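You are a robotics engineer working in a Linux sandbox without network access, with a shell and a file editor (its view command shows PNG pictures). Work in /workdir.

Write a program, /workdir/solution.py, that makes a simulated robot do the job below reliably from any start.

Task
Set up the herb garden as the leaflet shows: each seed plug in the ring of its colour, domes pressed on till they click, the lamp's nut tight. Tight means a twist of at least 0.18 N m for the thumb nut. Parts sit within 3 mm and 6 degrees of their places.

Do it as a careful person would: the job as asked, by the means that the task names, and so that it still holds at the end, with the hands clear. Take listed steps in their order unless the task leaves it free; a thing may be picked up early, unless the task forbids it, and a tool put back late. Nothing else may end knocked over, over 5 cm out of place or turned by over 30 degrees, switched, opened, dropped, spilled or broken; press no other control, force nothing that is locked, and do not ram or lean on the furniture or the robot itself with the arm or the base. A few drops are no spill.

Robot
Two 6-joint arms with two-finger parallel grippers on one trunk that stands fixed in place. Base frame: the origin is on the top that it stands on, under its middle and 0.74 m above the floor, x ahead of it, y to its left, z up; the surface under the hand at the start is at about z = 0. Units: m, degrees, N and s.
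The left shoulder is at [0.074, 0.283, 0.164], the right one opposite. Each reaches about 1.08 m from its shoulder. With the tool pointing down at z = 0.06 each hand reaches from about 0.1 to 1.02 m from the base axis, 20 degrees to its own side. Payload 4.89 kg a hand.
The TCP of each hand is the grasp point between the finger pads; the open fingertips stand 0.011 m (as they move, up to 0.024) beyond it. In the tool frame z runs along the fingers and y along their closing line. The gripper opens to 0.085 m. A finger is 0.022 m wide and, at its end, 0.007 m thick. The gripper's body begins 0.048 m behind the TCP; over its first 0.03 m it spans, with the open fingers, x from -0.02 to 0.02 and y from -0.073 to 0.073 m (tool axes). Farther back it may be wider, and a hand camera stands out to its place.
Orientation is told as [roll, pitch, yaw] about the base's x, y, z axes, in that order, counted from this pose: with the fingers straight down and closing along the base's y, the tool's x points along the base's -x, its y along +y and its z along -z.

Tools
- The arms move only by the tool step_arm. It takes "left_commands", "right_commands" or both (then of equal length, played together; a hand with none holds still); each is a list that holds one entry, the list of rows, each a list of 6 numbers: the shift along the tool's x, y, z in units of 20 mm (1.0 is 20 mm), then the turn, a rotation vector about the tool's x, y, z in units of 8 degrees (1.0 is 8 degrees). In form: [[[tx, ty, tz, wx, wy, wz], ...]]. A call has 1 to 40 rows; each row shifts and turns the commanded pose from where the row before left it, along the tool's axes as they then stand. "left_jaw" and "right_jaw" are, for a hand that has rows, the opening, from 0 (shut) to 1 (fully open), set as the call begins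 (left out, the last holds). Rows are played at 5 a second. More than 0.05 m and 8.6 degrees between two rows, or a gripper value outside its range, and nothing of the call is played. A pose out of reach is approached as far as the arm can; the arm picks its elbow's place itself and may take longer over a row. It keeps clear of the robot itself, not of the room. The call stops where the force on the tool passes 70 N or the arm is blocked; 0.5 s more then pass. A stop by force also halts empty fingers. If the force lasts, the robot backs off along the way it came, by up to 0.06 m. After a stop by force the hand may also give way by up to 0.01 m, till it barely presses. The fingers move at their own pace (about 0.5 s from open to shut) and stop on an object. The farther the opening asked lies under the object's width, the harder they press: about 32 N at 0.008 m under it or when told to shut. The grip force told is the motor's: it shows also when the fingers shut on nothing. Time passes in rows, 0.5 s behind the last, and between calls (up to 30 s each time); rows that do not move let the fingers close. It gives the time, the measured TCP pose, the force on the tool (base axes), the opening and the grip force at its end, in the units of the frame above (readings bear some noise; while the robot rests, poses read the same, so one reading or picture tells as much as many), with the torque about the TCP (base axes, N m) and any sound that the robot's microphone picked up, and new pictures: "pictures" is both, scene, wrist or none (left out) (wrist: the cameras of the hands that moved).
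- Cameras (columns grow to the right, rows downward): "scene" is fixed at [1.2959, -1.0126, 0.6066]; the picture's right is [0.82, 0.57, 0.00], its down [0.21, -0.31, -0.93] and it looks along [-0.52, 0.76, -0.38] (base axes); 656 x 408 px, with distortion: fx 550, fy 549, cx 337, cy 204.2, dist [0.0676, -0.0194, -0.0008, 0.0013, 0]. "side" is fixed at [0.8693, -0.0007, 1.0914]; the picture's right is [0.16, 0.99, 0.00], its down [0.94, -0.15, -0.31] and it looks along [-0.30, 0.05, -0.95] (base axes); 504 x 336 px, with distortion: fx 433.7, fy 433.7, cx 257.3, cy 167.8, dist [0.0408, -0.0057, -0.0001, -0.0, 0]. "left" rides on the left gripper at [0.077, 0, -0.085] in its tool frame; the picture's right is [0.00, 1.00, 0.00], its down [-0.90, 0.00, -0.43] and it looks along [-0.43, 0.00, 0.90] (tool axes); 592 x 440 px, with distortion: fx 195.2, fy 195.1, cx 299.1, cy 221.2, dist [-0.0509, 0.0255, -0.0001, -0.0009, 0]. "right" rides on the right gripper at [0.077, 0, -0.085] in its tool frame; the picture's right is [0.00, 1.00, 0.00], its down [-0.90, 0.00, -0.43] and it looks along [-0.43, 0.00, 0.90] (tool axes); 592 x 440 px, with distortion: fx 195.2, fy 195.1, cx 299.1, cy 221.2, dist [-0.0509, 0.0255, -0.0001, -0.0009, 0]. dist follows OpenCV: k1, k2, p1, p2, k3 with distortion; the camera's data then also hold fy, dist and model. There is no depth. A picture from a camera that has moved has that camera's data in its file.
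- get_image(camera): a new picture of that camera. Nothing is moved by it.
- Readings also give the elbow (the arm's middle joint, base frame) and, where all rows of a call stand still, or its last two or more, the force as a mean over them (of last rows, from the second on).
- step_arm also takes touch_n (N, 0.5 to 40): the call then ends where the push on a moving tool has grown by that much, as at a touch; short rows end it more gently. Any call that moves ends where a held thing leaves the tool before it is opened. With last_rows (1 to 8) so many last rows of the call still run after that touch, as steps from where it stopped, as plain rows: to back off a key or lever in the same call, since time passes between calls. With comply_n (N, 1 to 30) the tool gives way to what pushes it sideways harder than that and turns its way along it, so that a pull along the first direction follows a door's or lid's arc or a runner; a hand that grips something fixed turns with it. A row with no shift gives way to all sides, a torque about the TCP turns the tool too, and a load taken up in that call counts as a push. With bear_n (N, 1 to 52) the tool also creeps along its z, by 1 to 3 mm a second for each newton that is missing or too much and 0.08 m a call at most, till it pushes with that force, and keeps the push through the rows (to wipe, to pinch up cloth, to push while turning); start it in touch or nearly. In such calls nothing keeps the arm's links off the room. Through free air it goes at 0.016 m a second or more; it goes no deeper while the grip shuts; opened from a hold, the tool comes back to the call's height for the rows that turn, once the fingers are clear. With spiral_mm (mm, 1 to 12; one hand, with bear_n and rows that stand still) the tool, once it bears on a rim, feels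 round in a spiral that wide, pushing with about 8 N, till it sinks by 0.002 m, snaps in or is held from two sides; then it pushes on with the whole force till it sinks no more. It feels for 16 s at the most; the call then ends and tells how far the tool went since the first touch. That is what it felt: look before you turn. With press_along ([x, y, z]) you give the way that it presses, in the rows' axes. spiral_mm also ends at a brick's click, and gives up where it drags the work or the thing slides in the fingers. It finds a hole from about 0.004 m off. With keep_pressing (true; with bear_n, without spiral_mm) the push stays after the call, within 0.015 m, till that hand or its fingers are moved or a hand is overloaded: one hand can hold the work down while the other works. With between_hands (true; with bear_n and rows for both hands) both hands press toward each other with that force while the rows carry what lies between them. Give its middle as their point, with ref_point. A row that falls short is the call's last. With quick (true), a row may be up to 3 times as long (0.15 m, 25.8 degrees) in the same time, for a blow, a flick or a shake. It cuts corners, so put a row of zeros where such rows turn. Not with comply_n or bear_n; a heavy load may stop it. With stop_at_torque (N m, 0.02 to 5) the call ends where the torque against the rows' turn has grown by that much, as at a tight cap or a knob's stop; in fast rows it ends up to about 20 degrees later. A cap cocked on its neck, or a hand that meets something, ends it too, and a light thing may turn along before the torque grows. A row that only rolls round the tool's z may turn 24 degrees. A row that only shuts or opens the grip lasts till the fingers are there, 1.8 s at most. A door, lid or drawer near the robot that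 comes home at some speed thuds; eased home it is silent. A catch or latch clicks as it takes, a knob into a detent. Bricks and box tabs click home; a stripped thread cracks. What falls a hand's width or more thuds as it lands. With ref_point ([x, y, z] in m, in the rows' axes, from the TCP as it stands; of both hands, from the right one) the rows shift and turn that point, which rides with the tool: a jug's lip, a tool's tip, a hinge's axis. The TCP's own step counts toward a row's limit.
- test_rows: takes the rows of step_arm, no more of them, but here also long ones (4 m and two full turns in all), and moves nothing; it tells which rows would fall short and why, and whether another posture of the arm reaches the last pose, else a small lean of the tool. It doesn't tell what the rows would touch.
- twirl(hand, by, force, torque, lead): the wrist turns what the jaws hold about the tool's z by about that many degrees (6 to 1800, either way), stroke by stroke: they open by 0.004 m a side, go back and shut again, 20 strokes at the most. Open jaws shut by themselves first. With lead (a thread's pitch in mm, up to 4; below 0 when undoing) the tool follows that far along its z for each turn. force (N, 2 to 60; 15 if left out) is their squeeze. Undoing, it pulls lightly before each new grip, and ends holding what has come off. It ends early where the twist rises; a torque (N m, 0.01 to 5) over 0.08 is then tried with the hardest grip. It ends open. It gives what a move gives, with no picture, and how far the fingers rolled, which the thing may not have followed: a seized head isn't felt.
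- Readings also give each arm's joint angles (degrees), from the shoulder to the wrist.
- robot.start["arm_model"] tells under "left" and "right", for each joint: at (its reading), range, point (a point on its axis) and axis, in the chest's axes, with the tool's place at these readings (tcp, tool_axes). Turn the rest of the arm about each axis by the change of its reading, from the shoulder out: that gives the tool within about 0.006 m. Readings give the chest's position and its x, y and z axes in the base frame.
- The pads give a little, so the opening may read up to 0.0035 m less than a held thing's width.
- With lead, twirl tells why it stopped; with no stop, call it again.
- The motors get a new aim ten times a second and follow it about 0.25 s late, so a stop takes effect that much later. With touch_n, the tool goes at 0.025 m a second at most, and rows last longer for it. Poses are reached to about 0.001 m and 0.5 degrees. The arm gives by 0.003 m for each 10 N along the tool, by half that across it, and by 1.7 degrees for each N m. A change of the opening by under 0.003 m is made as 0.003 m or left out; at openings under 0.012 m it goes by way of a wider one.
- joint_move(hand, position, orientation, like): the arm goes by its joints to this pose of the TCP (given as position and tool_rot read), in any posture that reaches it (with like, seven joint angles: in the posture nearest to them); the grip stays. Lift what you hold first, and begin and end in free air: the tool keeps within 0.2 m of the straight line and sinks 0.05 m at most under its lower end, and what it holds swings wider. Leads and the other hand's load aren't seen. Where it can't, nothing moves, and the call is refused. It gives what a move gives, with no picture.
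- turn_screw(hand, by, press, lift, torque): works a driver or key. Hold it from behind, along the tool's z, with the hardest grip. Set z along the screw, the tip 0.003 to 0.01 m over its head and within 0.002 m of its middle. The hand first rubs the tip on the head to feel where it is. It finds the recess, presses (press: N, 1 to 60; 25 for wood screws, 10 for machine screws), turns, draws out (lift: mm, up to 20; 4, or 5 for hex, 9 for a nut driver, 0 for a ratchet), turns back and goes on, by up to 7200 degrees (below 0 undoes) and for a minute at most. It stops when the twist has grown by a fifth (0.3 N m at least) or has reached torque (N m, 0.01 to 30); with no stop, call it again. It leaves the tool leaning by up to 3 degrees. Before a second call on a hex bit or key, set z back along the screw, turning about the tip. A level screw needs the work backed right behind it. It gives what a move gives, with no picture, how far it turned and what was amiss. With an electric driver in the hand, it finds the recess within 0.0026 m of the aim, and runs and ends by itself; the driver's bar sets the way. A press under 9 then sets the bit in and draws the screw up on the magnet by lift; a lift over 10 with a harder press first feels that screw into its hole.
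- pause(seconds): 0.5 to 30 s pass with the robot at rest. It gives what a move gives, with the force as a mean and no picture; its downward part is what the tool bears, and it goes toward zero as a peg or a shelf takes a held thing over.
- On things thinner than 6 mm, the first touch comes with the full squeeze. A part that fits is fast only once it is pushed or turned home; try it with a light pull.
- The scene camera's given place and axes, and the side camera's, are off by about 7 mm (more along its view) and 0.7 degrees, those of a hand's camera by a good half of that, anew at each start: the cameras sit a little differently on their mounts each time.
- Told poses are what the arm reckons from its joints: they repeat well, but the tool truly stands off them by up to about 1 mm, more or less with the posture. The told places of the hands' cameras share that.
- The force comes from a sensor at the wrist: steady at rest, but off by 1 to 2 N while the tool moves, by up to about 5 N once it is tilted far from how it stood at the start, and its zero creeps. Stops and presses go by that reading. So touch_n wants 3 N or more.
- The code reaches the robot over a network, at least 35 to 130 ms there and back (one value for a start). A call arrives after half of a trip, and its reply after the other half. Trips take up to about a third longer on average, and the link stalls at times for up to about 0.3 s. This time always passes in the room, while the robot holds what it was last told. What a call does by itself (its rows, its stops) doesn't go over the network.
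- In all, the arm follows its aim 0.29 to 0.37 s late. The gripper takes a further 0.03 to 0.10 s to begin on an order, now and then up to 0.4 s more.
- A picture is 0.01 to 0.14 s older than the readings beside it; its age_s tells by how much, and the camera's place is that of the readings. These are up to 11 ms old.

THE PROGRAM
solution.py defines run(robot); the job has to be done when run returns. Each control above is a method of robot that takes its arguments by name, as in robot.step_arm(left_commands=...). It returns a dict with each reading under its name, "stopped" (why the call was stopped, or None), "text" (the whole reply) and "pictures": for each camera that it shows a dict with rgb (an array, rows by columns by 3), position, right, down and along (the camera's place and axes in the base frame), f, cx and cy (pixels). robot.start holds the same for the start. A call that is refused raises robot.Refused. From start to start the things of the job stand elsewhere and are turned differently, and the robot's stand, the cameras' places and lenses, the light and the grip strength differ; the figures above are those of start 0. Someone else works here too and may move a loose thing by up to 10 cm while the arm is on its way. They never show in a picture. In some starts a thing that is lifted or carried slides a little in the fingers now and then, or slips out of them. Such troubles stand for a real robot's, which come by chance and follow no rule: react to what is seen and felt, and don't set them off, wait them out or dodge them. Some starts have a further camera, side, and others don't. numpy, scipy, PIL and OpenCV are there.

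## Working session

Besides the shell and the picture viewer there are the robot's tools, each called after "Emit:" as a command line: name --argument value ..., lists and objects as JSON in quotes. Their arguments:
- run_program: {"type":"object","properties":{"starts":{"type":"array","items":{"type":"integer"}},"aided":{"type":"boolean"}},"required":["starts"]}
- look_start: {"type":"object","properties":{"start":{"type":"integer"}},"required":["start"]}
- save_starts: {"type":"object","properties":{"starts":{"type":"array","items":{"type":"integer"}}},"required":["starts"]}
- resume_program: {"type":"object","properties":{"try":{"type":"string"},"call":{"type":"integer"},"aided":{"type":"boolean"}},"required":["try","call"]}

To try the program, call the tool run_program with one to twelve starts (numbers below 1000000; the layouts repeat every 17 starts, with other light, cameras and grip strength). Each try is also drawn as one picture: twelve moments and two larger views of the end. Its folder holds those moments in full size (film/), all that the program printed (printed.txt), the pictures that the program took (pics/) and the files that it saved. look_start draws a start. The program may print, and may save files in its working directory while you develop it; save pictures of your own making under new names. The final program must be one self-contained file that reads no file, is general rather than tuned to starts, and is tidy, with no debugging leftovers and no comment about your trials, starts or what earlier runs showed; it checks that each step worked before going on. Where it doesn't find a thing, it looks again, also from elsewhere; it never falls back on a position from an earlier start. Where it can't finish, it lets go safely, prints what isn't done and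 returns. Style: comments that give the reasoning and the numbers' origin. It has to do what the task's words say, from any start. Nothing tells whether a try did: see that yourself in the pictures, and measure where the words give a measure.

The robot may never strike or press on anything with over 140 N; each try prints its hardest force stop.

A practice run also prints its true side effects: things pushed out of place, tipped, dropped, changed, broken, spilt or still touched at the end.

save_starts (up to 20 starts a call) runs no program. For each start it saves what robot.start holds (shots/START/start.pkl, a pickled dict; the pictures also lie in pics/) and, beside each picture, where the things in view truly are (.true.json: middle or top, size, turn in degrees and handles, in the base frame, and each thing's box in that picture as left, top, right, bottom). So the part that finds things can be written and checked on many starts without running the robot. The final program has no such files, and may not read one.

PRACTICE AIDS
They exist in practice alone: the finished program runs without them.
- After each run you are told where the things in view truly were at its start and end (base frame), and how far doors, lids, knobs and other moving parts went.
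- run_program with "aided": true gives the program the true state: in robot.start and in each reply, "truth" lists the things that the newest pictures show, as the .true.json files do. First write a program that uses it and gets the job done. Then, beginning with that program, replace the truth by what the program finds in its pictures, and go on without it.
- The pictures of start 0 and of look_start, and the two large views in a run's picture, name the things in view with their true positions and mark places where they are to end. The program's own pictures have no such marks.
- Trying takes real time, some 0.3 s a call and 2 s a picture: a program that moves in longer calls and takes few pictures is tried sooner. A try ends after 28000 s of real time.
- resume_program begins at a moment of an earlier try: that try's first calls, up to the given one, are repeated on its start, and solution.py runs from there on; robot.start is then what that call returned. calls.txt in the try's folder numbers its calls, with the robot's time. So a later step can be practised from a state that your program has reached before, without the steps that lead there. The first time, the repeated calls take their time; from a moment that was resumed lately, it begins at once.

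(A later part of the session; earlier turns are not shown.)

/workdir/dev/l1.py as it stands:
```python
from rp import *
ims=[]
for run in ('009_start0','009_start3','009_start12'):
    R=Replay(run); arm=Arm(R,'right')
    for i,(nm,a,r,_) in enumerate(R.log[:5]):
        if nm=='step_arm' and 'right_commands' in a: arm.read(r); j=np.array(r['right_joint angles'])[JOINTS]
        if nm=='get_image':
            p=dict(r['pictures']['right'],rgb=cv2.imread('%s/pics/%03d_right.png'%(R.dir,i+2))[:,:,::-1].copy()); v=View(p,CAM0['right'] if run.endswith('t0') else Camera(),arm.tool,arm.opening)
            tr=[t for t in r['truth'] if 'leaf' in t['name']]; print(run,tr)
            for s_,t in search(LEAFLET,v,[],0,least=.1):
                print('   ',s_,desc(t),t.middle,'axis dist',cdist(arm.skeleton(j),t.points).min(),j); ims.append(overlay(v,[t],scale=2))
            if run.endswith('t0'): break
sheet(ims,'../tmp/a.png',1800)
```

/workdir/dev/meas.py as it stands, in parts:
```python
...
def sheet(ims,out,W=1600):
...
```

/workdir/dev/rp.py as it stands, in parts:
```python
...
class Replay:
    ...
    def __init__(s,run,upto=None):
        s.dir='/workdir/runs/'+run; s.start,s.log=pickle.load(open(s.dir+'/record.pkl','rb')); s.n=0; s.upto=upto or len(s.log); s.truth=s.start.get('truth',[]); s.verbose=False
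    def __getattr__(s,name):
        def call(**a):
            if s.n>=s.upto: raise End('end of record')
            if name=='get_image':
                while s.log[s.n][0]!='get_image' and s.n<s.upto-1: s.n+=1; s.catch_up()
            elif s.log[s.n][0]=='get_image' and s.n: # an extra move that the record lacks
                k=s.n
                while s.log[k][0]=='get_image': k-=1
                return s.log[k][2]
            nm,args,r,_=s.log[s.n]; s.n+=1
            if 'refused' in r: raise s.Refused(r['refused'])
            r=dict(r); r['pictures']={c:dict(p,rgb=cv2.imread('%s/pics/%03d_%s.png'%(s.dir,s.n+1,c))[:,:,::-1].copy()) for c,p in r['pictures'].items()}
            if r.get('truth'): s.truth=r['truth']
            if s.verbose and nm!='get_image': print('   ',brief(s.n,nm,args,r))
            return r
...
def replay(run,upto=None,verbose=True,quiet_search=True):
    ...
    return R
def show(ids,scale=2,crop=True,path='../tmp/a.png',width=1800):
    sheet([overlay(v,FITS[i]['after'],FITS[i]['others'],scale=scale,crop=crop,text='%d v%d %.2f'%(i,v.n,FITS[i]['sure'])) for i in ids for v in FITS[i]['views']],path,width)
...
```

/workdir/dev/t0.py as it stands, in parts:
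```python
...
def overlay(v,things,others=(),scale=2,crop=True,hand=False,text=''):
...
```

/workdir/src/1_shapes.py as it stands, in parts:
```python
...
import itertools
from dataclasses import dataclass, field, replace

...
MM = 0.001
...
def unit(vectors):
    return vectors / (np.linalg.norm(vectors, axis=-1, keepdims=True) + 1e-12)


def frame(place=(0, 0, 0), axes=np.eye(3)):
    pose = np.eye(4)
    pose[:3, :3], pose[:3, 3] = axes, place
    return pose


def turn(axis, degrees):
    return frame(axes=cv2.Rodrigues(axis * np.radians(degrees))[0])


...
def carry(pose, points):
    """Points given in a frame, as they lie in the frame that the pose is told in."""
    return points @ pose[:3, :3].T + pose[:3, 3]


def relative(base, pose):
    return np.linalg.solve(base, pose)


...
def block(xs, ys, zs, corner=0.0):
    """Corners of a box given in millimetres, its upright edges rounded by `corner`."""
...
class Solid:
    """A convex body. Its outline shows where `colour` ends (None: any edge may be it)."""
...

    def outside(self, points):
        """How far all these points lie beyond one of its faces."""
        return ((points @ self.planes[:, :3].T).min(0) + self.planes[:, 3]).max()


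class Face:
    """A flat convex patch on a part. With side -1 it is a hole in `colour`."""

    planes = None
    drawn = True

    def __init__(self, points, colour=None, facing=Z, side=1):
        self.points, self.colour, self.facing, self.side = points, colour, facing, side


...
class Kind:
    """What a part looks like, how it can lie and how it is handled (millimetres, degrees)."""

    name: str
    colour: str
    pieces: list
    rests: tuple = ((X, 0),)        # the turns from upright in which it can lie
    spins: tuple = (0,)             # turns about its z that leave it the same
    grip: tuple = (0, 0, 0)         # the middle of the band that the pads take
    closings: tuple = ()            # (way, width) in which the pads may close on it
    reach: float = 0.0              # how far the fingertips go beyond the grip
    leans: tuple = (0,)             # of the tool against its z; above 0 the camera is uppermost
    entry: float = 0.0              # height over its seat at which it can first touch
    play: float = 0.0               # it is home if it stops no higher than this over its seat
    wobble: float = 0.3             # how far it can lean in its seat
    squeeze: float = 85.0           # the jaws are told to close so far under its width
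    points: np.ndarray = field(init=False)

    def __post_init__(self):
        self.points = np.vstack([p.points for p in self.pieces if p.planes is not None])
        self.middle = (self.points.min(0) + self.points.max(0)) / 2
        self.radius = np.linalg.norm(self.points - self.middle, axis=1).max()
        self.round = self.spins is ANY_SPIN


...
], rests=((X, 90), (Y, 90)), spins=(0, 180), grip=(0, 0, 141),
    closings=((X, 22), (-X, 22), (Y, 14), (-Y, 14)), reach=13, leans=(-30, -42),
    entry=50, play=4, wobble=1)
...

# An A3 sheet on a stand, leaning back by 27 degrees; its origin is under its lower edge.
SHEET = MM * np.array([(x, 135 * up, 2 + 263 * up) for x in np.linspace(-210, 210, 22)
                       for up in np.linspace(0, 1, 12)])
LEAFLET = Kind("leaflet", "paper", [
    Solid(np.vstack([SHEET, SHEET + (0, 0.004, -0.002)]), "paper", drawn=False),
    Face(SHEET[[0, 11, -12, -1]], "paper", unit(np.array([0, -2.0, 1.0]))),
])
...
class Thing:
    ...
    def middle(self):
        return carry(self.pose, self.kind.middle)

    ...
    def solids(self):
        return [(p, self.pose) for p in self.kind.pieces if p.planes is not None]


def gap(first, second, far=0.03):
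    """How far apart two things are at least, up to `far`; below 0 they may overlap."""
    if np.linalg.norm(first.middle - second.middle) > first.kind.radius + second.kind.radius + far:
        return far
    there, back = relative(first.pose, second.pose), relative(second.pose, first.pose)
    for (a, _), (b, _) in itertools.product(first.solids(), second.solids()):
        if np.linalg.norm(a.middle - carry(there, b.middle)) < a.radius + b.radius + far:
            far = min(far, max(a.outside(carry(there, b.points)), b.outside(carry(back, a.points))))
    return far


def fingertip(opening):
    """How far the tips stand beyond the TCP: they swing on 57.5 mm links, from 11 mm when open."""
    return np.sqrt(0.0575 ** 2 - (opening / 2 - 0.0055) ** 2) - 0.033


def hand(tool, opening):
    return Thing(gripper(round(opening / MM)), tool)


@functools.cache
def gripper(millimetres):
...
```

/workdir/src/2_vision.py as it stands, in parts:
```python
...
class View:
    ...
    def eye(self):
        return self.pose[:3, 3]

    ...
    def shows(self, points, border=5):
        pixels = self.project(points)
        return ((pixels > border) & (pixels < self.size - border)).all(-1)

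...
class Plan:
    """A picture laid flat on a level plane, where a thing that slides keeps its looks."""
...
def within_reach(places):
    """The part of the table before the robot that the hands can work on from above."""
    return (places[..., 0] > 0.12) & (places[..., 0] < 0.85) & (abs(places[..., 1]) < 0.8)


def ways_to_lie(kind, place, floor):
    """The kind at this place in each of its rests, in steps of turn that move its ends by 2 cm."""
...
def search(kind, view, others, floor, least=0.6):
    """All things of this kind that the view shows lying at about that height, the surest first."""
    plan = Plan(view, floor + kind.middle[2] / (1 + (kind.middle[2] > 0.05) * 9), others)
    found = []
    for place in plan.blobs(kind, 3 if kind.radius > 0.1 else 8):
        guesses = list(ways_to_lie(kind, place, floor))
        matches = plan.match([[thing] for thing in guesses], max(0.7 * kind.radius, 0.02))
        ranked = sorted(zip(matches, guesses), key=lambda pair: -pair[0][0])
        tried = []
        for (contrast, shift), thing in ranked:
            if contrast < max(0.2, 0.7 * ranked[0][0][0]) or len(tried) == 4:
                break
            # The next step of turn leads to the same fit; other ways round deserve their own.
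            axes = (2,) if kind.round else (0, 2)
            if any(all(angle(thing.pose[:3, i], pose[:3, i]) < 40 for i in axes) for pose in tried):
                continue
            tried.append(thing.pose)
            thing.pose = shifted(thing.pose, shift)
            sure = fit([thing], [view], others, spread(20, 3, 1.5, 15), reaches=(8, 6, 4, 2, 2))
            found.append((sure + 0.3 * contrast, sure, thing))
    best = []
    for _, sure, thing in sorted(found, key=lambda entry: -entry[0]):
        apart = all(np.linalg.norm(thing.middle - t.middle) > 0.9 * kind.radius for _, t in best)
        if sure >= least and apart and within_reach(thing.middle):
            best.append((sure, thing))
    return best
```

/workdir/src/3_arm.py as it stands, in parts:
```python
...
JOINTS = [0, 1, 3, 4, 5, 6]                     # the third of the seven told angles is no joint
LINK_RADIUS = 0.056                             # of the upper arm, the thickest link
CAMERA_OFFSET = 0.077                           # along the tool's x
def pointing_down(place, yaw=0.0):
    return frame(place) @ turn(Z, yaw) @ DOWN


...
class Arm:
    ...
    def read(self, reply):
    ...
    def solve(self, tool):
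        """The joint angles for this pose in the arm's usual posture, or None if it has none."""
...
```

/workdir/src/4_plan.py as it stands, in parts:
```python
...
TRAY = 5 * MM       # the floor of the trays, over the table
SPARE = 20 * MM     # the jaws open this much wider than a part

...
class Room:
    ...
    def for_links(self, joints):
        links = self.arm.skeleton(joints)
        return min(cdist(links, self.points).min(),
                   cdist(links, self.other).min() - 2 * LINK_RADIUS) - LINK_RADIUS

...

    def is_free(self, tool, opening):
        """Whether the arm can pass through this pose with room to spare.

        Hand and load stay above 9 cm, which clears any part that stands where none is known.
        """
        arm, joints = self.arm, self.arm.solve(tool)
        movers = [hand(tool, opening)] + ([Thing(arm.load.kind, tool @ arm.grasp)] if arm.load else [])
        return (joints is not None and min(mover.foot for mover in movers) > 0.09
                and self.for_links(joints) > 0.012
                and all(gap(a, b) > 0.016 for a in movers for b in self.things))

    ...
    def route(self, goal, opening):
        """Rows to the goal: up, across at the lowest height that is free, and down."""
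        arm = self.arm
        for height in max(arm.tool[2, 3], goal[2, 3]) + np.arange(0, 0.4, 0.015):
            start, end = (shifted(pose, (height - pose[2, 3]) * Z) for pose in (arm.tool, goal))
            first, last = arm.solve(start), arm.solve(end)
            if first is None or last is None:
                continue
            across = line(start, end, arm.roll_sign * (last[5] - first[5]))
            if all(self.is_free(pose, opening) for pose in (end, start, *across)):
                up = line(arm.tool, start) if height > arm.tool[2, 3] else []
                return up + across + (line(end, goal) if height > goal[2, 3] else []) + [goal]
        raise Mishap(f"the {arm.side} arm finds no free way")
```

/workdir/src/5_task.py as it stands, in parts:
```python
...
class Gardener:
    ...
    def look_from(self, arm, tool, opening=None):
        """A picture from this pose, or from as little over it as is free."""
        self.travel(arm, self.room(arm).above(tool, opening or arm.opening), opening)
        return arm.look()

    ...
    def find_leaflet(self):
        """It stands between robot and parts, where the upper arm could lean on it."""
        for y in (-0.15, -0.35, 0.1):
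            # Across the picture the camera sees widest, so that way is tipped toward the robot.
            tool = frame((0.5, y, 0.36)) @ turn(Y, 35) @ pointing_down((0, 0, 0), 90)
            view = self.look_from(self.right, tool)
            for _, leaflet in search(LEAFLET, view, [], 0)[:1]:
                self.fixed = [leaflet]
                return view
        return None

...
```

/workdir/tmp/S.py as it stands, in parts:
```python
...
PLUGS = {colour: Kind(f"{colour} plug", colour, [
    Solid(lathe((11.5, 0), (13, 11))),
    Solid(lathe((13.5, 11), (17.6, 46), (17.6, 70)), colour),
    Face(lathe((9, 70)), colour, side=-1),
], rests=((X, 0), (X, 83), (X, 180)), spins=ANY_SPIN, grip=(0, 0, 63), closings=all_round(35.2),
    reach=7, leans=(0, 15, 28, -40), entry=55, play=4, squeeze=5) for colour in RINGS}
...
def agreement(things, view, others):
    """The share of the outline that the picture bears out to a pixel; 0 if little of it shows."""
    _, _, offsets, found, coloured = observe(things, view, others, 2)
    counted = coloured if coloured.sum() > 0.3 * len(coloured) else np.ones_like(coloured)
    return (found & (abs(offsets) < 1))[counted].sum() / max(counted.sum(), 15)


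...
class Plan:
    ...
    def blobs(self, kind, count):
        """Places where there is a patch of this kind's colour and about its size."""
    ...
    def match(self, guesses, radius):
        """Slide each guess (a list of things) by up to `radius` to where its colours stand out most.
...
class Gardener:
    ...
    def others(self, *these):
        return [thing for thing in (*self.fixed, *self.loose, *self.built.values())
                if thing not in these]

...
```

View /workdir/tmp/a.png

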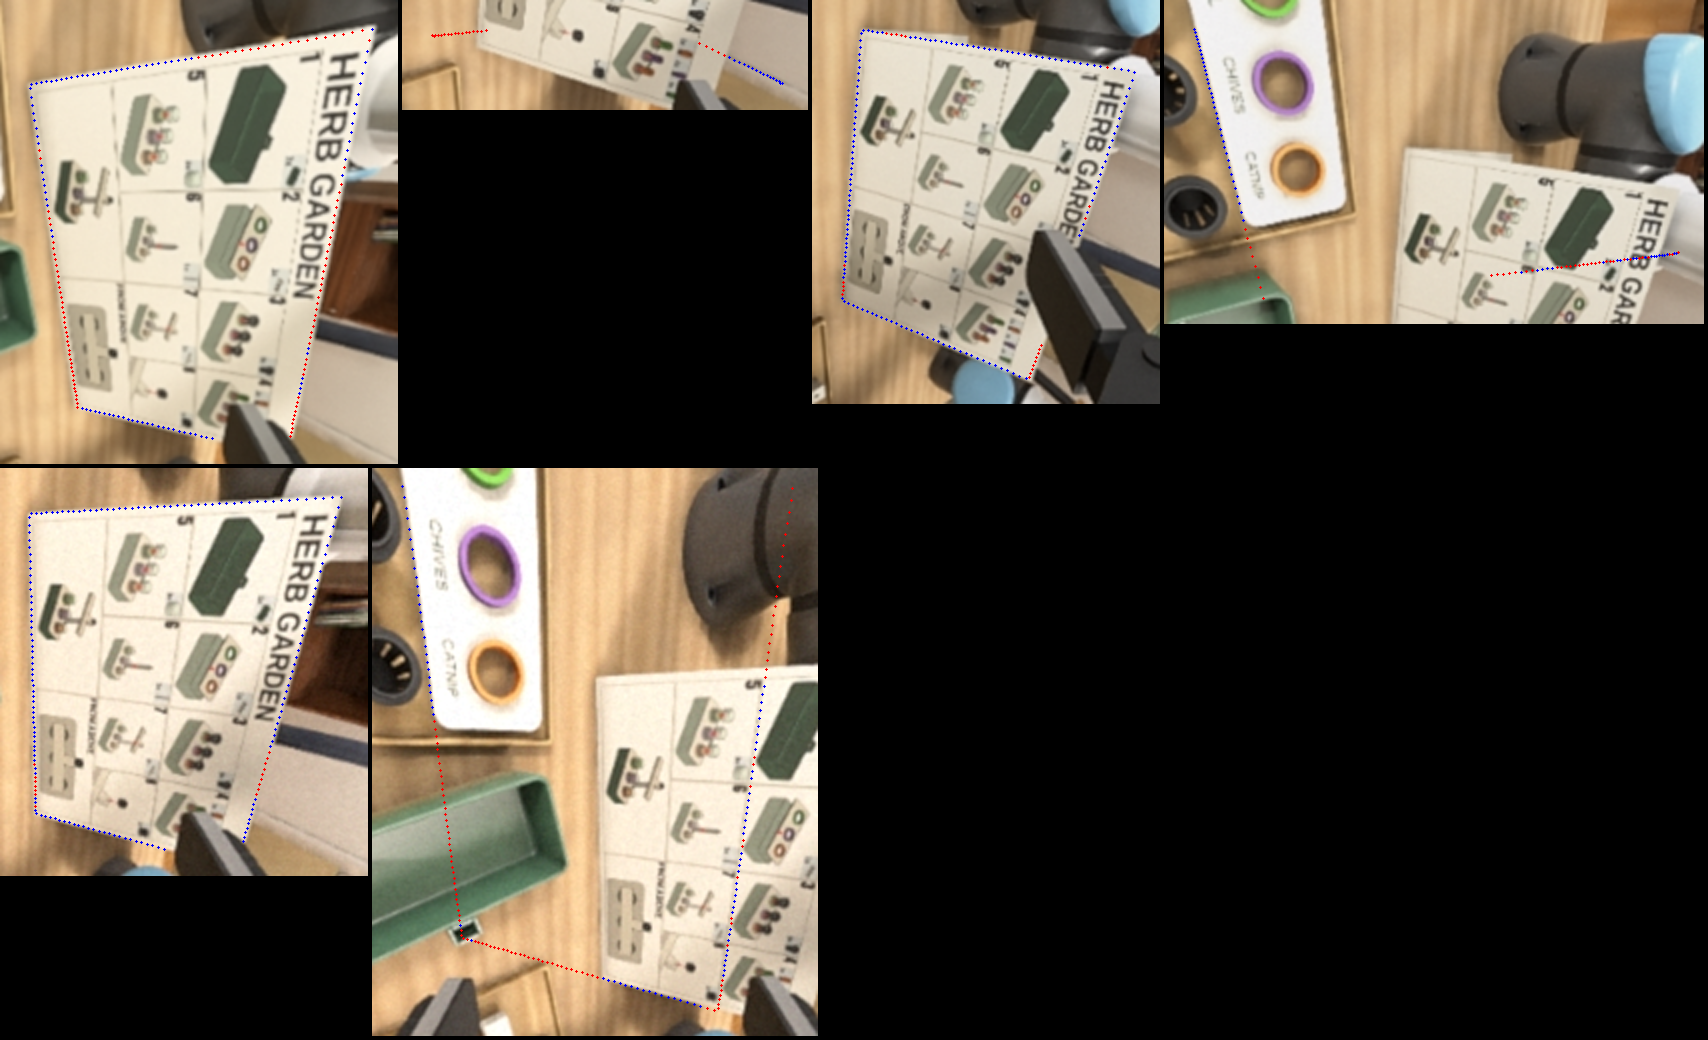

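```bash
cd /workdir && ls runs/009_start0/pics/*.png | tr '\n' ' '; cat runs/009_start0/calls.txt | tr '\n' ';'; python3 - <<'E'
p='src/1_shapes.py'; s=open(p).read()
s=s.replace("leaning back by 27 degrees","leaning back by 30 degrees").replace("(x, 135 * up, 2 + 263 * up)","(x, 148.5 * up, 7 + 257 * up)")
s=s.replace('''Solid(np.vstack([SHEET, SHEET + (0, 0.004, -0.002)]), "paper", drawn=False),''','''Solid(np.vstack([SHEET, block((-210, 210), (0, 150), (0,))]), "paper", drawn=False),''')
s=s.replace('unit(np.array([0, -2.0, 1.0]))','unit(np.array([0, -257, 148.5]))')
old=s[s.index("def gap(first"):s.index("def fingertip")]
new='''def gap(first, second, far=0.03):
    """How far apart two things are at least, up to `far`; below 0 they may overlap.

    Two convex bodies are as far apart as their shadows on any line: tried are
    their faces' normals and the lines across the axes of both.
    """
    there = relative(first.pose, second.pose)
    ours, theirs = first.kind.solids, second.kind.solids
    apart = cdist(first.kind.centres, carry(there, second.kind.centres))
    close = np.argwhere(apart - first.kind.radii[:, None] - second.kind.radii < far)
    for i, j in close:
        across = np.cross(np.eye(3)[:, None], there[:3, :3].T).reshape(-1, 3)
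        across = unit(across[np.linalg.norm(across, axis=1) > 0.01])
        lines = np.vstack([ours[i].planes[:, :3], -theirs[j].planes[:, :3] @ there[:3, :3].T,
                           across, -across]).T
        far = min(far, ((carry(there, theirs[j].points) @ lines).min(0)
                        - (ours[i].points @ lines).max(0)).max())
    return far


'''
s=s.replace(old,new)
s=s.replace('''
    def outside(self, points):
        """How far all these points lie beyond one of its faces."""
        return ((points @ self.planes[:, :3].T).min(0) + self.planes[:, 3]).max()
''','')
s=s.replace('''    points: np.ndarray = field(init=False)
''','')
s=s.replace("from dataclasses import dataclass, field, replace","from dataclasses import dataclass, replace")
s=s.replace('''        self.points = np.vstack([p.points for p in self.pieces if p.planes is not None])
''','''        self.solids = [piece for piece in self.pieces if isinstance(piece, Solid)]
        self.centres = np.array([solid.middle for solid in self.solids])
        self.radii = np.array([solid.radius for solid in self.solids])
        self.points = np.vstack([solid.points for solid in self.solids])
''')
s=s.replace("        return [(p, self.pose) for p in self.kind.pieces if p.planes is not None]","        return [(solid, self.pose) for solid in self.kind.solids]")
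s=s.replace("    planes = None\n    drawn = True","    drawn = True")
s=s.replace("leans=(-30, -42),","leans=(-30, -42, -54),")
open(p,'w').write(s)

p='src/2_vision.py'; s=open(p).read()
s=s.replace("    plan = Plan(view, floor + kind.middle[2] / (1 + (kind.middle[2] > 0.05) * 9), others)","    plan = Plan(view, next(ways_to_lie(kind, np.zeros(2), floor)).middle[2], others)")
s=s.replace("(places[..., 0] > 0.12)","(places[..., 0] > 0.1)")
open(p,'w').write(s)

p='src/3_arm.py'; s=open(p).read()
s=s.replace("LINK_RADIUS = 0.056 ","LINK_RADIUS = 0.05  ")
open(p,'w').write(s)

p='src/4_plan.py'; s=open(p).read()
s=s.replace("SPARE = 20 * MM ","SPARE = 13 * MM ")
s=s.replace('''    def is_free(self, tool, opening):''','''    def is_free(self, tool, opening, links=0.012):''')
s=s.replace("and self.for_links(joints) > 0.012","and self.for_links(joints) > links")
s=s.replace('''        arm = self.arm
        for height in''','''        arm = self.arm
        # Where an end of the way is tight for the links, the way need not be wider.
        links = min(0.012, *(self.for_links(joints) - 0.002 for pose in (arm.tool, goal)
                             if (joints := arm.solve(pose)) is not None), 1)
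        for height in''')
s=s.replace("if all(self.is_free(pose, opening) for pose","if all(self.is_free(pose, opening, links) for pose")
open(p,'w').write(s)

p='src/5_task.py'; s=open(p).read()
s=s.replace('''        for y in (-0.15, -0.35, 0.1):
            # Across the picture the camera sees widest, so that way is tipped toward the robot.
            tool = frame((0.5, y, 0.36)) @ turn(Y, 35) @ pointing_down((0, 0, 0), 90)
            view = self.look_from(self.right, tool)
''','''        # High and near, the upper arm stands steep. The picture's long side runs toward the robot.
        for arm, y, yaw in ((self.right, -0.18, 90), (self.left, 0.15, -90), (self.right, -0.35, 90)):
            view = self.look_from(arm, pointing_down((0.4, y, 0.42), yaw))
''')
s=s.replace("search(LEAFLET, view, [], 0)[:1]","search(LEAFLET, view, [], 0, least=0.65)[:1]")
open(p,'w').write(s)
E
cd dev; python3 l1.py
```

```text
runs/009_start0/pics/000_left.png runs/009_start0/pics/000_right.png runs/009_start0/pics/000_scene.png runs/009_start0/pics/000_side.png runs/009_start0/pics/004_right.png runs/009_start0/pics/006_right.png runs/009_start0/pics/009_right.png runs/009_start0/pics/011_right.png runs/009_start0/pics/014_right.png runs/009_start0/pics/016_right.png runs/009_start0/pics/021_left.png runs/009_start0/pics/023_left.png runs/009_start0/pics/026_left.png runs/009_start0/pics/028_left.png runs/009_start0/pics/032_right.png runs/009_start0/pics/035_right.png runs/009_start0/pics/038_right.png runs/009_start0/pics/042_left.png runs/009_start0/pics/045_left.png runs/009_start0/pics/048_left.png 1 3.8 s step_arm;2 9.3 s step_arm;3 9.4 s get_image;4 13.2 s step_arm;5 13.2 s get_image;6 16.1 s step_arm;7 16.2 s get_image;8 20.9 s step_arm;9 20.9 s get_image;10 25.0 s step_arm;11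 25.1 s get_image;12 29.8 s step_arm;13 29.9 s get_image;14 35.8 s step_arm;15 42.2 s step_arm;16 42.3 s get_image;17 47.0 s step_arm;18 47.0 s get_image;19 51.1 s step_arm;20 51.2 s get_image;21 55.9 s step_arm;22 56.0 s get_image;23 62.6 s step_arm;24 67.2 s step_arm;25 67.3 s get_image;26 73.3 s step_arm;27 73.4 s get_image;28 79.6 s step_arm;29 79.7 s get_image;30 84.9 s step_arm;31 89.7 s step_arm;32 89.8 s get_image;33 94.1 s step_arm;34 94.2 s get_image;35 99.6 s step_arm;36 99.7 s get_image;37 104.4 s step_arm;009_start0 [{'name': 'herb garden leaflet', 'centre': [0.226, -0.102, 0.133], 'size': [0.42, 0.193, 0.265], 'yaw': 96.0, 'tilt': 0, 'foot_top_z': [0.0, 0.265]}]
    0.9898477157360406 leaflet (321.4 -90.5 1.7) yaw 96.4 tilt 0.6 [ 0.24546454 -0.09865656  0.132872  ] axis dist 0.11417940457016151 [ 12.8  21.1  61.   47.9  82.5 -79.6]
009_start3 [{'name': 'herb garden leaflet', 'centre': [0.221, -0.138, 0.133], 'size': [0.42, 0.193, 0.265], 'yaw': 82.0, 'tilt': 0, 'foot_top_z': [0.0, 0.265]}]
    0.8009708737864077 leaflet (316.6 -155.3 0.8) yaw 82.8 tilt 1.0 [ 0.24057898 -0.14438459  0.13181913] axis dist 0.07501089105526834 [ 12.9  21.4  60.5  47.4  82.8 -79.4]
    0.7037037037037037 leaflet (212.9 144.7 -0.0) yaw 147.5 tilt 0.1 [0.17278968 0.08128068 0.13194146] axis dist 0.27479674833136797 [ 12.9  21.4  60.5  47.4  82.8 -79.4]
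009_start3 [{'name': 'herb garden leaflet', 'centre': [0.222, -0.139, 0.133], 'size': [0.42, 0.193, 0.265], 'yaw': 82.0, 'tilt': 0, 'foot_top_z': [0.0, 0.265]}]
    0.9652777777777778 leaflet (318.3 -157.2 0.4) yaw 83.3 tilt 0.8 [ 0.24345929 -0.14658695  0.1320882 ] axis dist 0.05241599711597047 [ -6.4  13.   71.6  49.6  93.6 -95.3]
009_start12 []
    0.9441340782122905 leaflet (258.4 -67.3 -0.7) yaw 91.4 tilt 0.7 [ 0.1827772  -0.06763947  0.1309415 ] axis dist 0.0443353629829427 [ 12.8  21.1  60.9  47.8  82.5 -79.3]
```

```bash
cd /workdir && python3 - <<'E'
p='dev/rp.py'; s=open(p).read()
s=s.replace("s.verbose=False\n","s.verbose=False\n        files=[f for f in sorted(glob.glob(s.dir+'/pics/*.png'),key=lambda f:int(os.path.basename(f).split('_')[0])) if not os.path.basename(f).startswith('000')]; s.files=dict(zip([i+1 for i,l in enumerate(s.log) if l[2].get('pictures')],files))\n")
s=s.replace("cv2.imread('%s/pics/%03d_%s.png'%(s.dir,s.n+1,c))","cv2.imread(s.files[s.n])")
open(p,'w').write(s)
p='src/2_vision.py'; s=open(p).read()
s=s.replace("        if sure >= least and apart and within_reach(thing.middle):","        if sure >= least and apart and within_reach(thing.middle) and view.shows(thing.points).mean() > 0.6:")
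open(p,'w').write(s)
E
cd dev; python3 rp.py 009_start0 2>&1 | cut -c1-250
```

```text
    #1 t=4 step_ l rows 15 {} -> p [450.5, 499.9, 330.2] rot [0.0, 0.0, 0.0] F [0.7, -0.1, -0.4] w 85.1 g 0  
    #2 t=9 step_ r rows 24 {} -> p [499.8, -150.3, 359.8] rot [34.9, -0.2, 90.0] F [-0.7, -0.3, 0.2] w 85.1 g 0  
  search v3 ['0.99 leaflet (317.1 -90.2 -1.7) yaw 96.4 tilt 0.3']
    #4 t=13 step_ r rows 13 {} -> p [550.2, 0.2, 299.5] rot [0.2, 0.1, 80.0] F [0.0, 0.3, 0.6] w 85.1 g 0  
  search v5 ['0.80 tank (515.4 -84.5 -4.8) yaw 6.8 tilt 0.6']
    #6 t=16 step_ r rows 8 {} -> p [565.2, -78.9, 270.2] rot [-0.1, 0.3, 80.0] F [0.1, -0.2, 0.0] w 85.1 g 0  
  fit[0] calibrate v[7] 0.84 tank (515.3 -85.9 -0.0) yaw 6.4 tilt 0.0 moved [-0.0, -1.3, -0.0] err [-0.9, -0.6, -0.5] true yaw 7 tilt 0 mount [ 0.02  3.06 -6.02  0.13  0.05  0.01]
    #8 t=21 step_ r rows 19 {} -> p [465.7, -91.3, 179.9] rot [0.1, -0.1, 20.0] F [0.4, 0.3, 0.6] w 85.1 g 0  
  fit[1] calibrate v[7, 9] 0.87 tank (516.1 -86.5 -0.0) yaw 6.8 tilt 0.0 moved [0.7, -0.6, -0.0] err [-0.2, -1.2, -0.5] true yaw 7 tilt 0 mount [ 1.69  3.33 -6.5   0.23 -0.34 -0.21]
    #10 t=25 step_ r rows 16 {} -> p [566.4, -80.3, 179.6] rot [-0.1, 0.2, -39.8] F [-0.2, -0.2, -0.2] w 85.1 g 0  
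  fit[2] calibrate v[7, 9, 11] 0.89 tank (515.9 -85.6 -0.0) yaw 6.5 tilt 0.0 moved [-0.1, 0.9, -0.0] err [-0.4, -0.4, -0.5] true yaw 7 tilt 0 mount [ 4.22  3.6  -7.3   0.17 -0.74 -0.13]
    #12 t=30 step_ r rows 19 {} -> p [465.8, -91.4, 270.2] rot [0.3, -0.1, -100.0] F [0.4, 0.0, -0.3] w 85.1 g 0  
  fit[3] calibrate v[7, 9, 11, 13] 0.89 tank (515.8 -85.8 -0.0) yaw 6.6 tilt 0.0 moved [-0.1, -0.1, 0.0] err [-0.5, -0.5, -0.5] true yaw 7 tilt 0 mount [ 3.76  3.65 -7.32  0.21 -0.65 -0.17]
    #14 t=36 step_ r rows 25 {} -> p [448.4, -499.3, 328.8] rot [0.2, 0.1, -0.3] F [0.1, 0.8, -0.3] w 85.1 g 0  
    #15 t=42 step_ l rows 28 {} -> p [564.7, -79.2, 269.5] rot [-0.1, 0.0, 79.7] F [0.5, 0.4, 0.1] w 85.1 g 0  
  fit[4] calibrate v[16] 0.93 tank (518.4 -86.4 -0.0) yaw 6.3 tilt 0.0 moved [2.6, -0.6, -0.0] err [2.2, -1.1, -0.5] true yaw 7 tilt 0 mount [ 0.43  1.28 -2.7   0.31  0.24  0.09]
    #17 t=47 step_ l rows 19 {} -> p [469.3, -92.9, 180.1] rot [0.1, 0.2, 20.3] F [0.1, -0.1, 0.5] w 85.1 g 0  
  fit[5] calibrate v[16, 18] 0.91 tank (516.3 -85.4 -0.0) yaw 6.5 tilt 0.0 moved [-2.2, 0.9, -0.0] err [-0.0, -0.2, -0.5] true yaw 7 tilt 0 mount [ 4.15  1.96 -2.48  0.34  0.03 -0.09]
    #19 t=51 step_ l rows 16 {} -> p [565.6, -80.0, 180.7] rot [-0.1, 0.0, -40.0] F [-0.1, 0.0, -0.1] w 85.1 g 0  
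  fit[6] calibrate v[16, 18, 20] 0.90 tank (516.0 -84.4 -0.0) yaw 6.4 tilt 0.0 moved [-0.2, 1.0, -0.0] err [-0.2, 0.8, -0.5] true yaw 7 tilt 0 mount [ 6.81  1.5  -2.78  0.12 -0.38  0.  ]
    #21 t=56 step_ l rows 19 {} -> p [466.2, -90.0, 268.6] rot [0.3, 0.0, -100.1] F [0.7, 0.0, -0.1] w 85.1 g 0  
  fit[7] calibrate v[16, 18, 20, 22] 0.91 tank (515.9 -84.6 -0.0) yaw 6.5 tilt 0.0 moved [-0.1, -0.2, -0.0] err [-0.3, 0.6, -0.5] true yaw 7 tilt 0 mount [ 6.01  1.47 -2.97  0.14 -0.23 -0.05]
  fit[8] build v[3] 0.46 leaflet (318.1 -91.0 -1.4) yaw 96.2 tilt 0.3 moved [0.9, -0.5, 0.3] err [16.9, 3.1, -2.8] true yaw 96 tilt 0
    #23 t=63 step_ l rows 28 {} -> p [450.3, 500.6, 331.7] rot [0.0, 0.3, 0.3] F [0.7, 0.2, 0.4] w 85.1 g 0  
    #24 t=67 step_ r rows 19 {'right_jaw': 1.0} -> p [600.1, -220.4, 220.3] rot [0.1, -0.1, 0.1] F [0.4, -0.2, 0.9] w 85.1 g 0  
  search v25 ['0.98 deck (439.1 -314.9 6.2) yaw 89.9 tilt 0.2']
  search v25 ['0.69 post (482.9 -236.7 12.1) yaw -0.3 tilt 89.9']
  search v25 ['1.00 basket (536.3 -225.7 4.7) yaw 1.1 tilt 0.0', '0.95 basket (535.8 -405.5 5.0) yaw -3.0 tilt 0.5', '0.88 basket (536.1 -315.8 4.8) yaw -0.7 tilt 0.2']
  search v25 ['0.73 purple plug (635.1 206.1 5.2) yaw -0.5 tilt 0.1']
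  search v25 ['0.73 orange plug (802.9 -697.5 17.3) yaw -16.1 tilt 83.0', '0.61 orange plug (788.0 -268.3 17.4) yaw -0.8 tilt 83.0']
  search v25 ['0.82 nut (526.9 -226.5 19.7) yaw -94.0 tilt 90.3', '0.73 nut (531.0 -435.0 19.8) yaw -45.0 tilt 90.0', '0.70 nut (531.8 -406.4 19.7) yaw 153.5 tilt 89.9', '0.67 nut (538.1 -432.9 19.6) yaw 35.8 tilt 90.0', '0.65 nut (535.3 -214.8 19.6)
  search v25 ['0.97 dome (611.6 -405.5 5.2) yaw -3.4 tilt 0.3', '0.95 dome (611.8 -315.5 5.1) yaw 0.1 tilt 0.1', '0.85 dome (610.5 -225.7 40.6) yaw 1.7 tilt 179.6', '0.71 dome (493.6 -407.8 28.5) yaw -89.5 tilt 89.9', '0.62 dome (493.1 -208.7 28.8) y
    #26 t=73 step_ r rows 9 {'right_jaw': 1.0} -> p [550.0, -340.3, 220.5] rot [0.1, -0.1, 0.1] F [-0.6, -0.3, -0.2] w 85.1 g 0  
  search v27 ['0.96 deck (439.2 -315.0 6.0) yaw 89.9 tilt 0.3']
  fit[9] take_stock v[25, 27] 0.96 deck (439.2 -314.9 6.2) yaw 89.9 tilt 0.2 moved [-0.0, 0.1, 0.3] err [-0.8, 0.1, 0.7] true yaw 90 tilt 0
  search v27 ['0.80 post (430.5 -761.5 15.8) yaw 13.4 tilt 90.0']
  search v27 ['1.00 basket (536.2 -405.3 4.8) yaw 0.2 tilt 0.2', '1.00 basket (536.6 -315.1 4.6) yaw -2.4 tilt 0.1', '0.93 basket (536.7 -225.2 5.1) yaw -4.3 tilt 1.1']
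  fit[10] take_stock v[25, 27] 0.93 basket (535.8 -404.8 6.2) yaw 0.1 tilt 0.1 moved [-0.4, 0.3, 1.3] err [-1.1, 0.2, 0.7] true yaw 90 tilt 0
  fit[11] take_stock v[25, 27] 0.90 basket (536.2 -315.3 6.2) yaw -2.6 tilt 0.1 moved [-0.5, -0.2, 1.6] err [-0.8, -0.2, 0.7] true yaw 90 tilt 0
  fit[12] take_stock v[25, 27] 0.93 basket (535.7 -226.5 7.5) yaw -4.2 tilt 1.3 moved [-1.0, -1.3, 2.4] err [-1.0, -1.0, 2.0] true yaw 90 tilt 0
  search v27 ['0.60 purple plug (710.2 -302.7 17.2) yaw 178.9 tilt 83.0']
  fit[13] take_stock v[25, 27] 0.31 purple plug (711.0 -306.4 16.8) yaw 178.4 tilt 83.0 moved [1.1, -3.8, -0.4] err [78.0, -472.7, -19.0] true yaw 89 tilt 0
  search v27 ['0.92 dome (612.5 -225.9 5.1) yaw -2.7 tilt 0.0', '0.90 dome (612.1 -404.9 5.2) yaw 1.3 tilt 0.2', '0.85 dome (610.3 -316.0 40.4) yaw 0.3 tilt 179.9']
  fit[14] take_stock v[25, 27] 0.85 dome (612.2 -225.9 5.4) yaw -2.7 tilt 0.1 moved [-0.3, -0.1, 0.3] err [-0.8, -1.0, 0.2] true yaw 90 tilt 0
  fit[15] take_stock v[25, 27] 0.90 dome (611.4 -404.6 6.5) yaw 1.4 tilt 0.1 moved [-0.8, 0.3, 1.3] err [-1.7, 0.3, 1.3] true yaw 90 tilt 0
  fit[16] take_stock v[25, 27] 0.82 dome (611.5 -315.3 37.3) yaw 0.2 tilt 179.8 moved [1.3, 0.7, -3.1] err [-1.4, -0.3, -3.5] true yaw 90 tilt 0
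    #28 t=80 step_ r rows 9 {'right_jaw': 1.0} -> p [619.2, -440.0, 220.1] rot [-0.4, 0.2, -0.3] F [0.1, 0.6, -0.1] w 85.1 g 0  
  search v29 ['0.60 orange plug (814.0 -492.8 17.2) yaw -13.5 tilt 83.0']
    #30 t=85 step_ r rows 14 {} -> p [450.1, -500.7, 329.1] rot [0.3, 0.1, 0.0] F [0.2, -0.1, -0.3] w 85.1 g 0  
    #31 t=90 step_ l rows 20 {'left_jaw': 1.0} -> p [618.8, 199.0, 220.0] rot [0.2, -0.3, -0.2] F [0.3, 0.0, 0.0] w 85.1 g 0  
  search v32 ['1.00 lamp (433.8 306.8 5.4) yaw 88.6 tilt 0.7']
  search v32 ['0.97 post (563.0 191.1 12.9) yaw 178.6 tilt 88.5']
  search v32 ['1.00 green plug (637.6 338.9 3.4) yaw 0.8 tilt 0.5']
  search v32 ['1.00 purple plug (632.7 201.9 4.0) yaw 3.3 tilt 0.9']
  search v32 ['0.67 orange plug (813.6 -260.4 17.3) yaw -16.1 tilt 83.0', '0.60 orange plug (820.4 721.1 18.0) yaw -86.3 tilt 82.7']
  fit[23] take_stock v[25, 27] 0.05 orange plug (810.4 -260.6 15.7) yaw -17.1 tilt 83.1 moved [-3.8, -0.0, -1.6] err [165.2, -561.8, -20.1] true yaw 89 tilt 0
  search v32 ['1.00 nut (635.4 389.5 19.6) yaw 173.3 tilt 90.1']
    #33 t=94 step_ l rows 6 {'left_jaw': 1.0} -> p [560.0, 279.9, 219.6] rot [0.1, 0.3, -0.2] F [0.5, -0.1, -0.3] w 85.1 g 0  
  search v34 ['1.00 lamp (432.7 306.9 3.4) yaw 88.5 tilt 0.2']
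  fit[24] take_stock v[32, 34] 1.00 lamp (432.5 307.3 2.8) yaw 88.6 tilt 1.4 moved [0.0, 0.3, -1.3] err [-1.0, 1.4, -2.9] true yaw 89 tilt 0
  search v34 ['0.92 post (563.6 188.9 15.9) yaw 178.6 tilt 90.3']
  fit[25] take_stock v[32, 34] 0.99 post (562.6 190.9 20.3) yaw 178.6 tilt 90.1 moved [-1.0, 2.0, 4.8] err [-0.6, 1.4, -2.0] true yaw 179 tilt 90
  search v34 ['1.00 green plug (637.7 337.7 3.2) yaw -0.6 tilt 0.5']
  fit[26] take_stock v[32, 34] 0.98 green plug (637.2 337.9 4.5) yaw -0.6 tilt 0.7 moved [-0.6, 0.2, 1.3] err [0.9, 1.6, -0.5] true yaw 89 tilt 0
  search v34 ['0.92 purple plug (633.0 201.1 3.7) yaw -0.2 tilt 0.1']
  fit[27] take_stock v[32, 34] 0.92 purple plug (632.3 201.5 4.7) yaw -0.3 tilt 0.8 moved [-0.3, 0.6, 1.1] err [-1.3, 0.8, -0.3] true yaw 89 tilt 0
  search v34 ['0.67 orange plug (768.1 -185.3 17.3) yaw -12.6 tilt 83.0']
  fit[28] take_stock v[25, 29] 0.00 orange plug (768.1 -185.3 17.3) yaw -12.6 tilt 83.0 moved [-0.0, 0.0, 0.0] err [125.5, -487.2, -18.5] true yaw 89 tilt 0
  search v34 ['1.00 nut (637.2 401.6 4.8) yaw -0.6 tilt 0.0', '0.67 nut (602.7 706.7 19.5) yaw -95.0 tilt 89.9']
  fit[29] take_stock v[32, 34] 1.00 nut (637.8 401.9 4.4) yaw -0.6 tilt 0.0 moved [0.6, 0.3, -0.5] err [-0.2, 0.9, -0.6] true yaw 89 tilt 0
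    #35 t=100 step_ l rows 9 {'left_jaw': 1.0} -> p [639.8, 360.9, 220.5] rot [-0.2, -0.2, 0.2] F [0.0, -0.3, 0.0] w 85.1 g 0  
  search v36 ['1.00 orange plug (634.4 267.5 3.6) yaw 2.2 tilt 0.7', '0.62 orange plug (827.3 -88.9 17.2) yaw -14.2 tilt 83.0']
  fit[34] take_stock v[34, 36] 0.96 orange plug (634.3 267.9 4.7) yaw 2.3 tilt 0.8 moved [-0.2, 0.5, 1.1] err [-0.9, 0.4, -0.3] true yaw 89 tilt 0
    #37 t=104 step_ l rows 16 {} -> p [450.2, 499.0, 330.5] rot [0.0, -0.1, -0.3] F [0.8, -0.3, 0.0] w 85.1 g 0  
end of record
```

```bash
cd /workdir/dev && cat > d1.py <<'E'
from rp import *
R=replay('009_start0',verbose=False); g=R.g; o=[t for t in g.loose if t.kind is PLUGS['orange']][0]; ims=[]
for n in (32,34,36):
    v=R.views[n]; pl=Plan(v,.04,g.others(o)); print(n,[np.round(p,3) for p in pl.blobs(o.kind,8)],agreement([o],v,g.others(o)),pl.match([[o]],.02))
    ims+=[overlay(v,[o],g.others(o),scale=1,crop=False),np.dstack([v.maps['orange']*255]*3).astype(np.uint8),overlay(v,[o],g.others(o),scale=5)]
sheet(ims,'../tmp/a.png',1700)
E
python3 d1.py
```

```text
end of record
32 [array([ 0.787, -0.28 ]), array([0.787, 0.11 ]), array([0.717, 0.38 ]), array([0.772, 0.52 ]), array([0.717, 0.52 ]), array([0.782, 0.26 ]), array([0.767, 0.68 ]), array([0.712, 0.195])] 0.8363636363636363 [(np.float64(0.4892956291635831), array([-0.0004, -0.0004,  0.    ]))]
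34 [array([0.708, 0.581]), array([ 0.743, -0.209]), array([0.743, 0.186]), array([0.698, 0.541]), array([0.718, 0.341]), array([0.738, 0.226]), array([0.713, 0.741]), array([0.738, 0.306])] 0.9622641509433962 [(np.float64(0.5710739359563711), array([-0.0004, -0.0004,  0.    ]))]
36 [array([ 0.802, -0.128]), array([ 0.802, -0.018]), array([0.802, 0.277]), array([0.777, 0.642]), array([0.717, 0.527]), array([0.722, 0.642]), array([0.717, 0.312]), array([0.637, 0.257])] 1.0 [(np.float64(0.6119759430487951), array([-0.0004, -0.0004,  0.    ]))]
```

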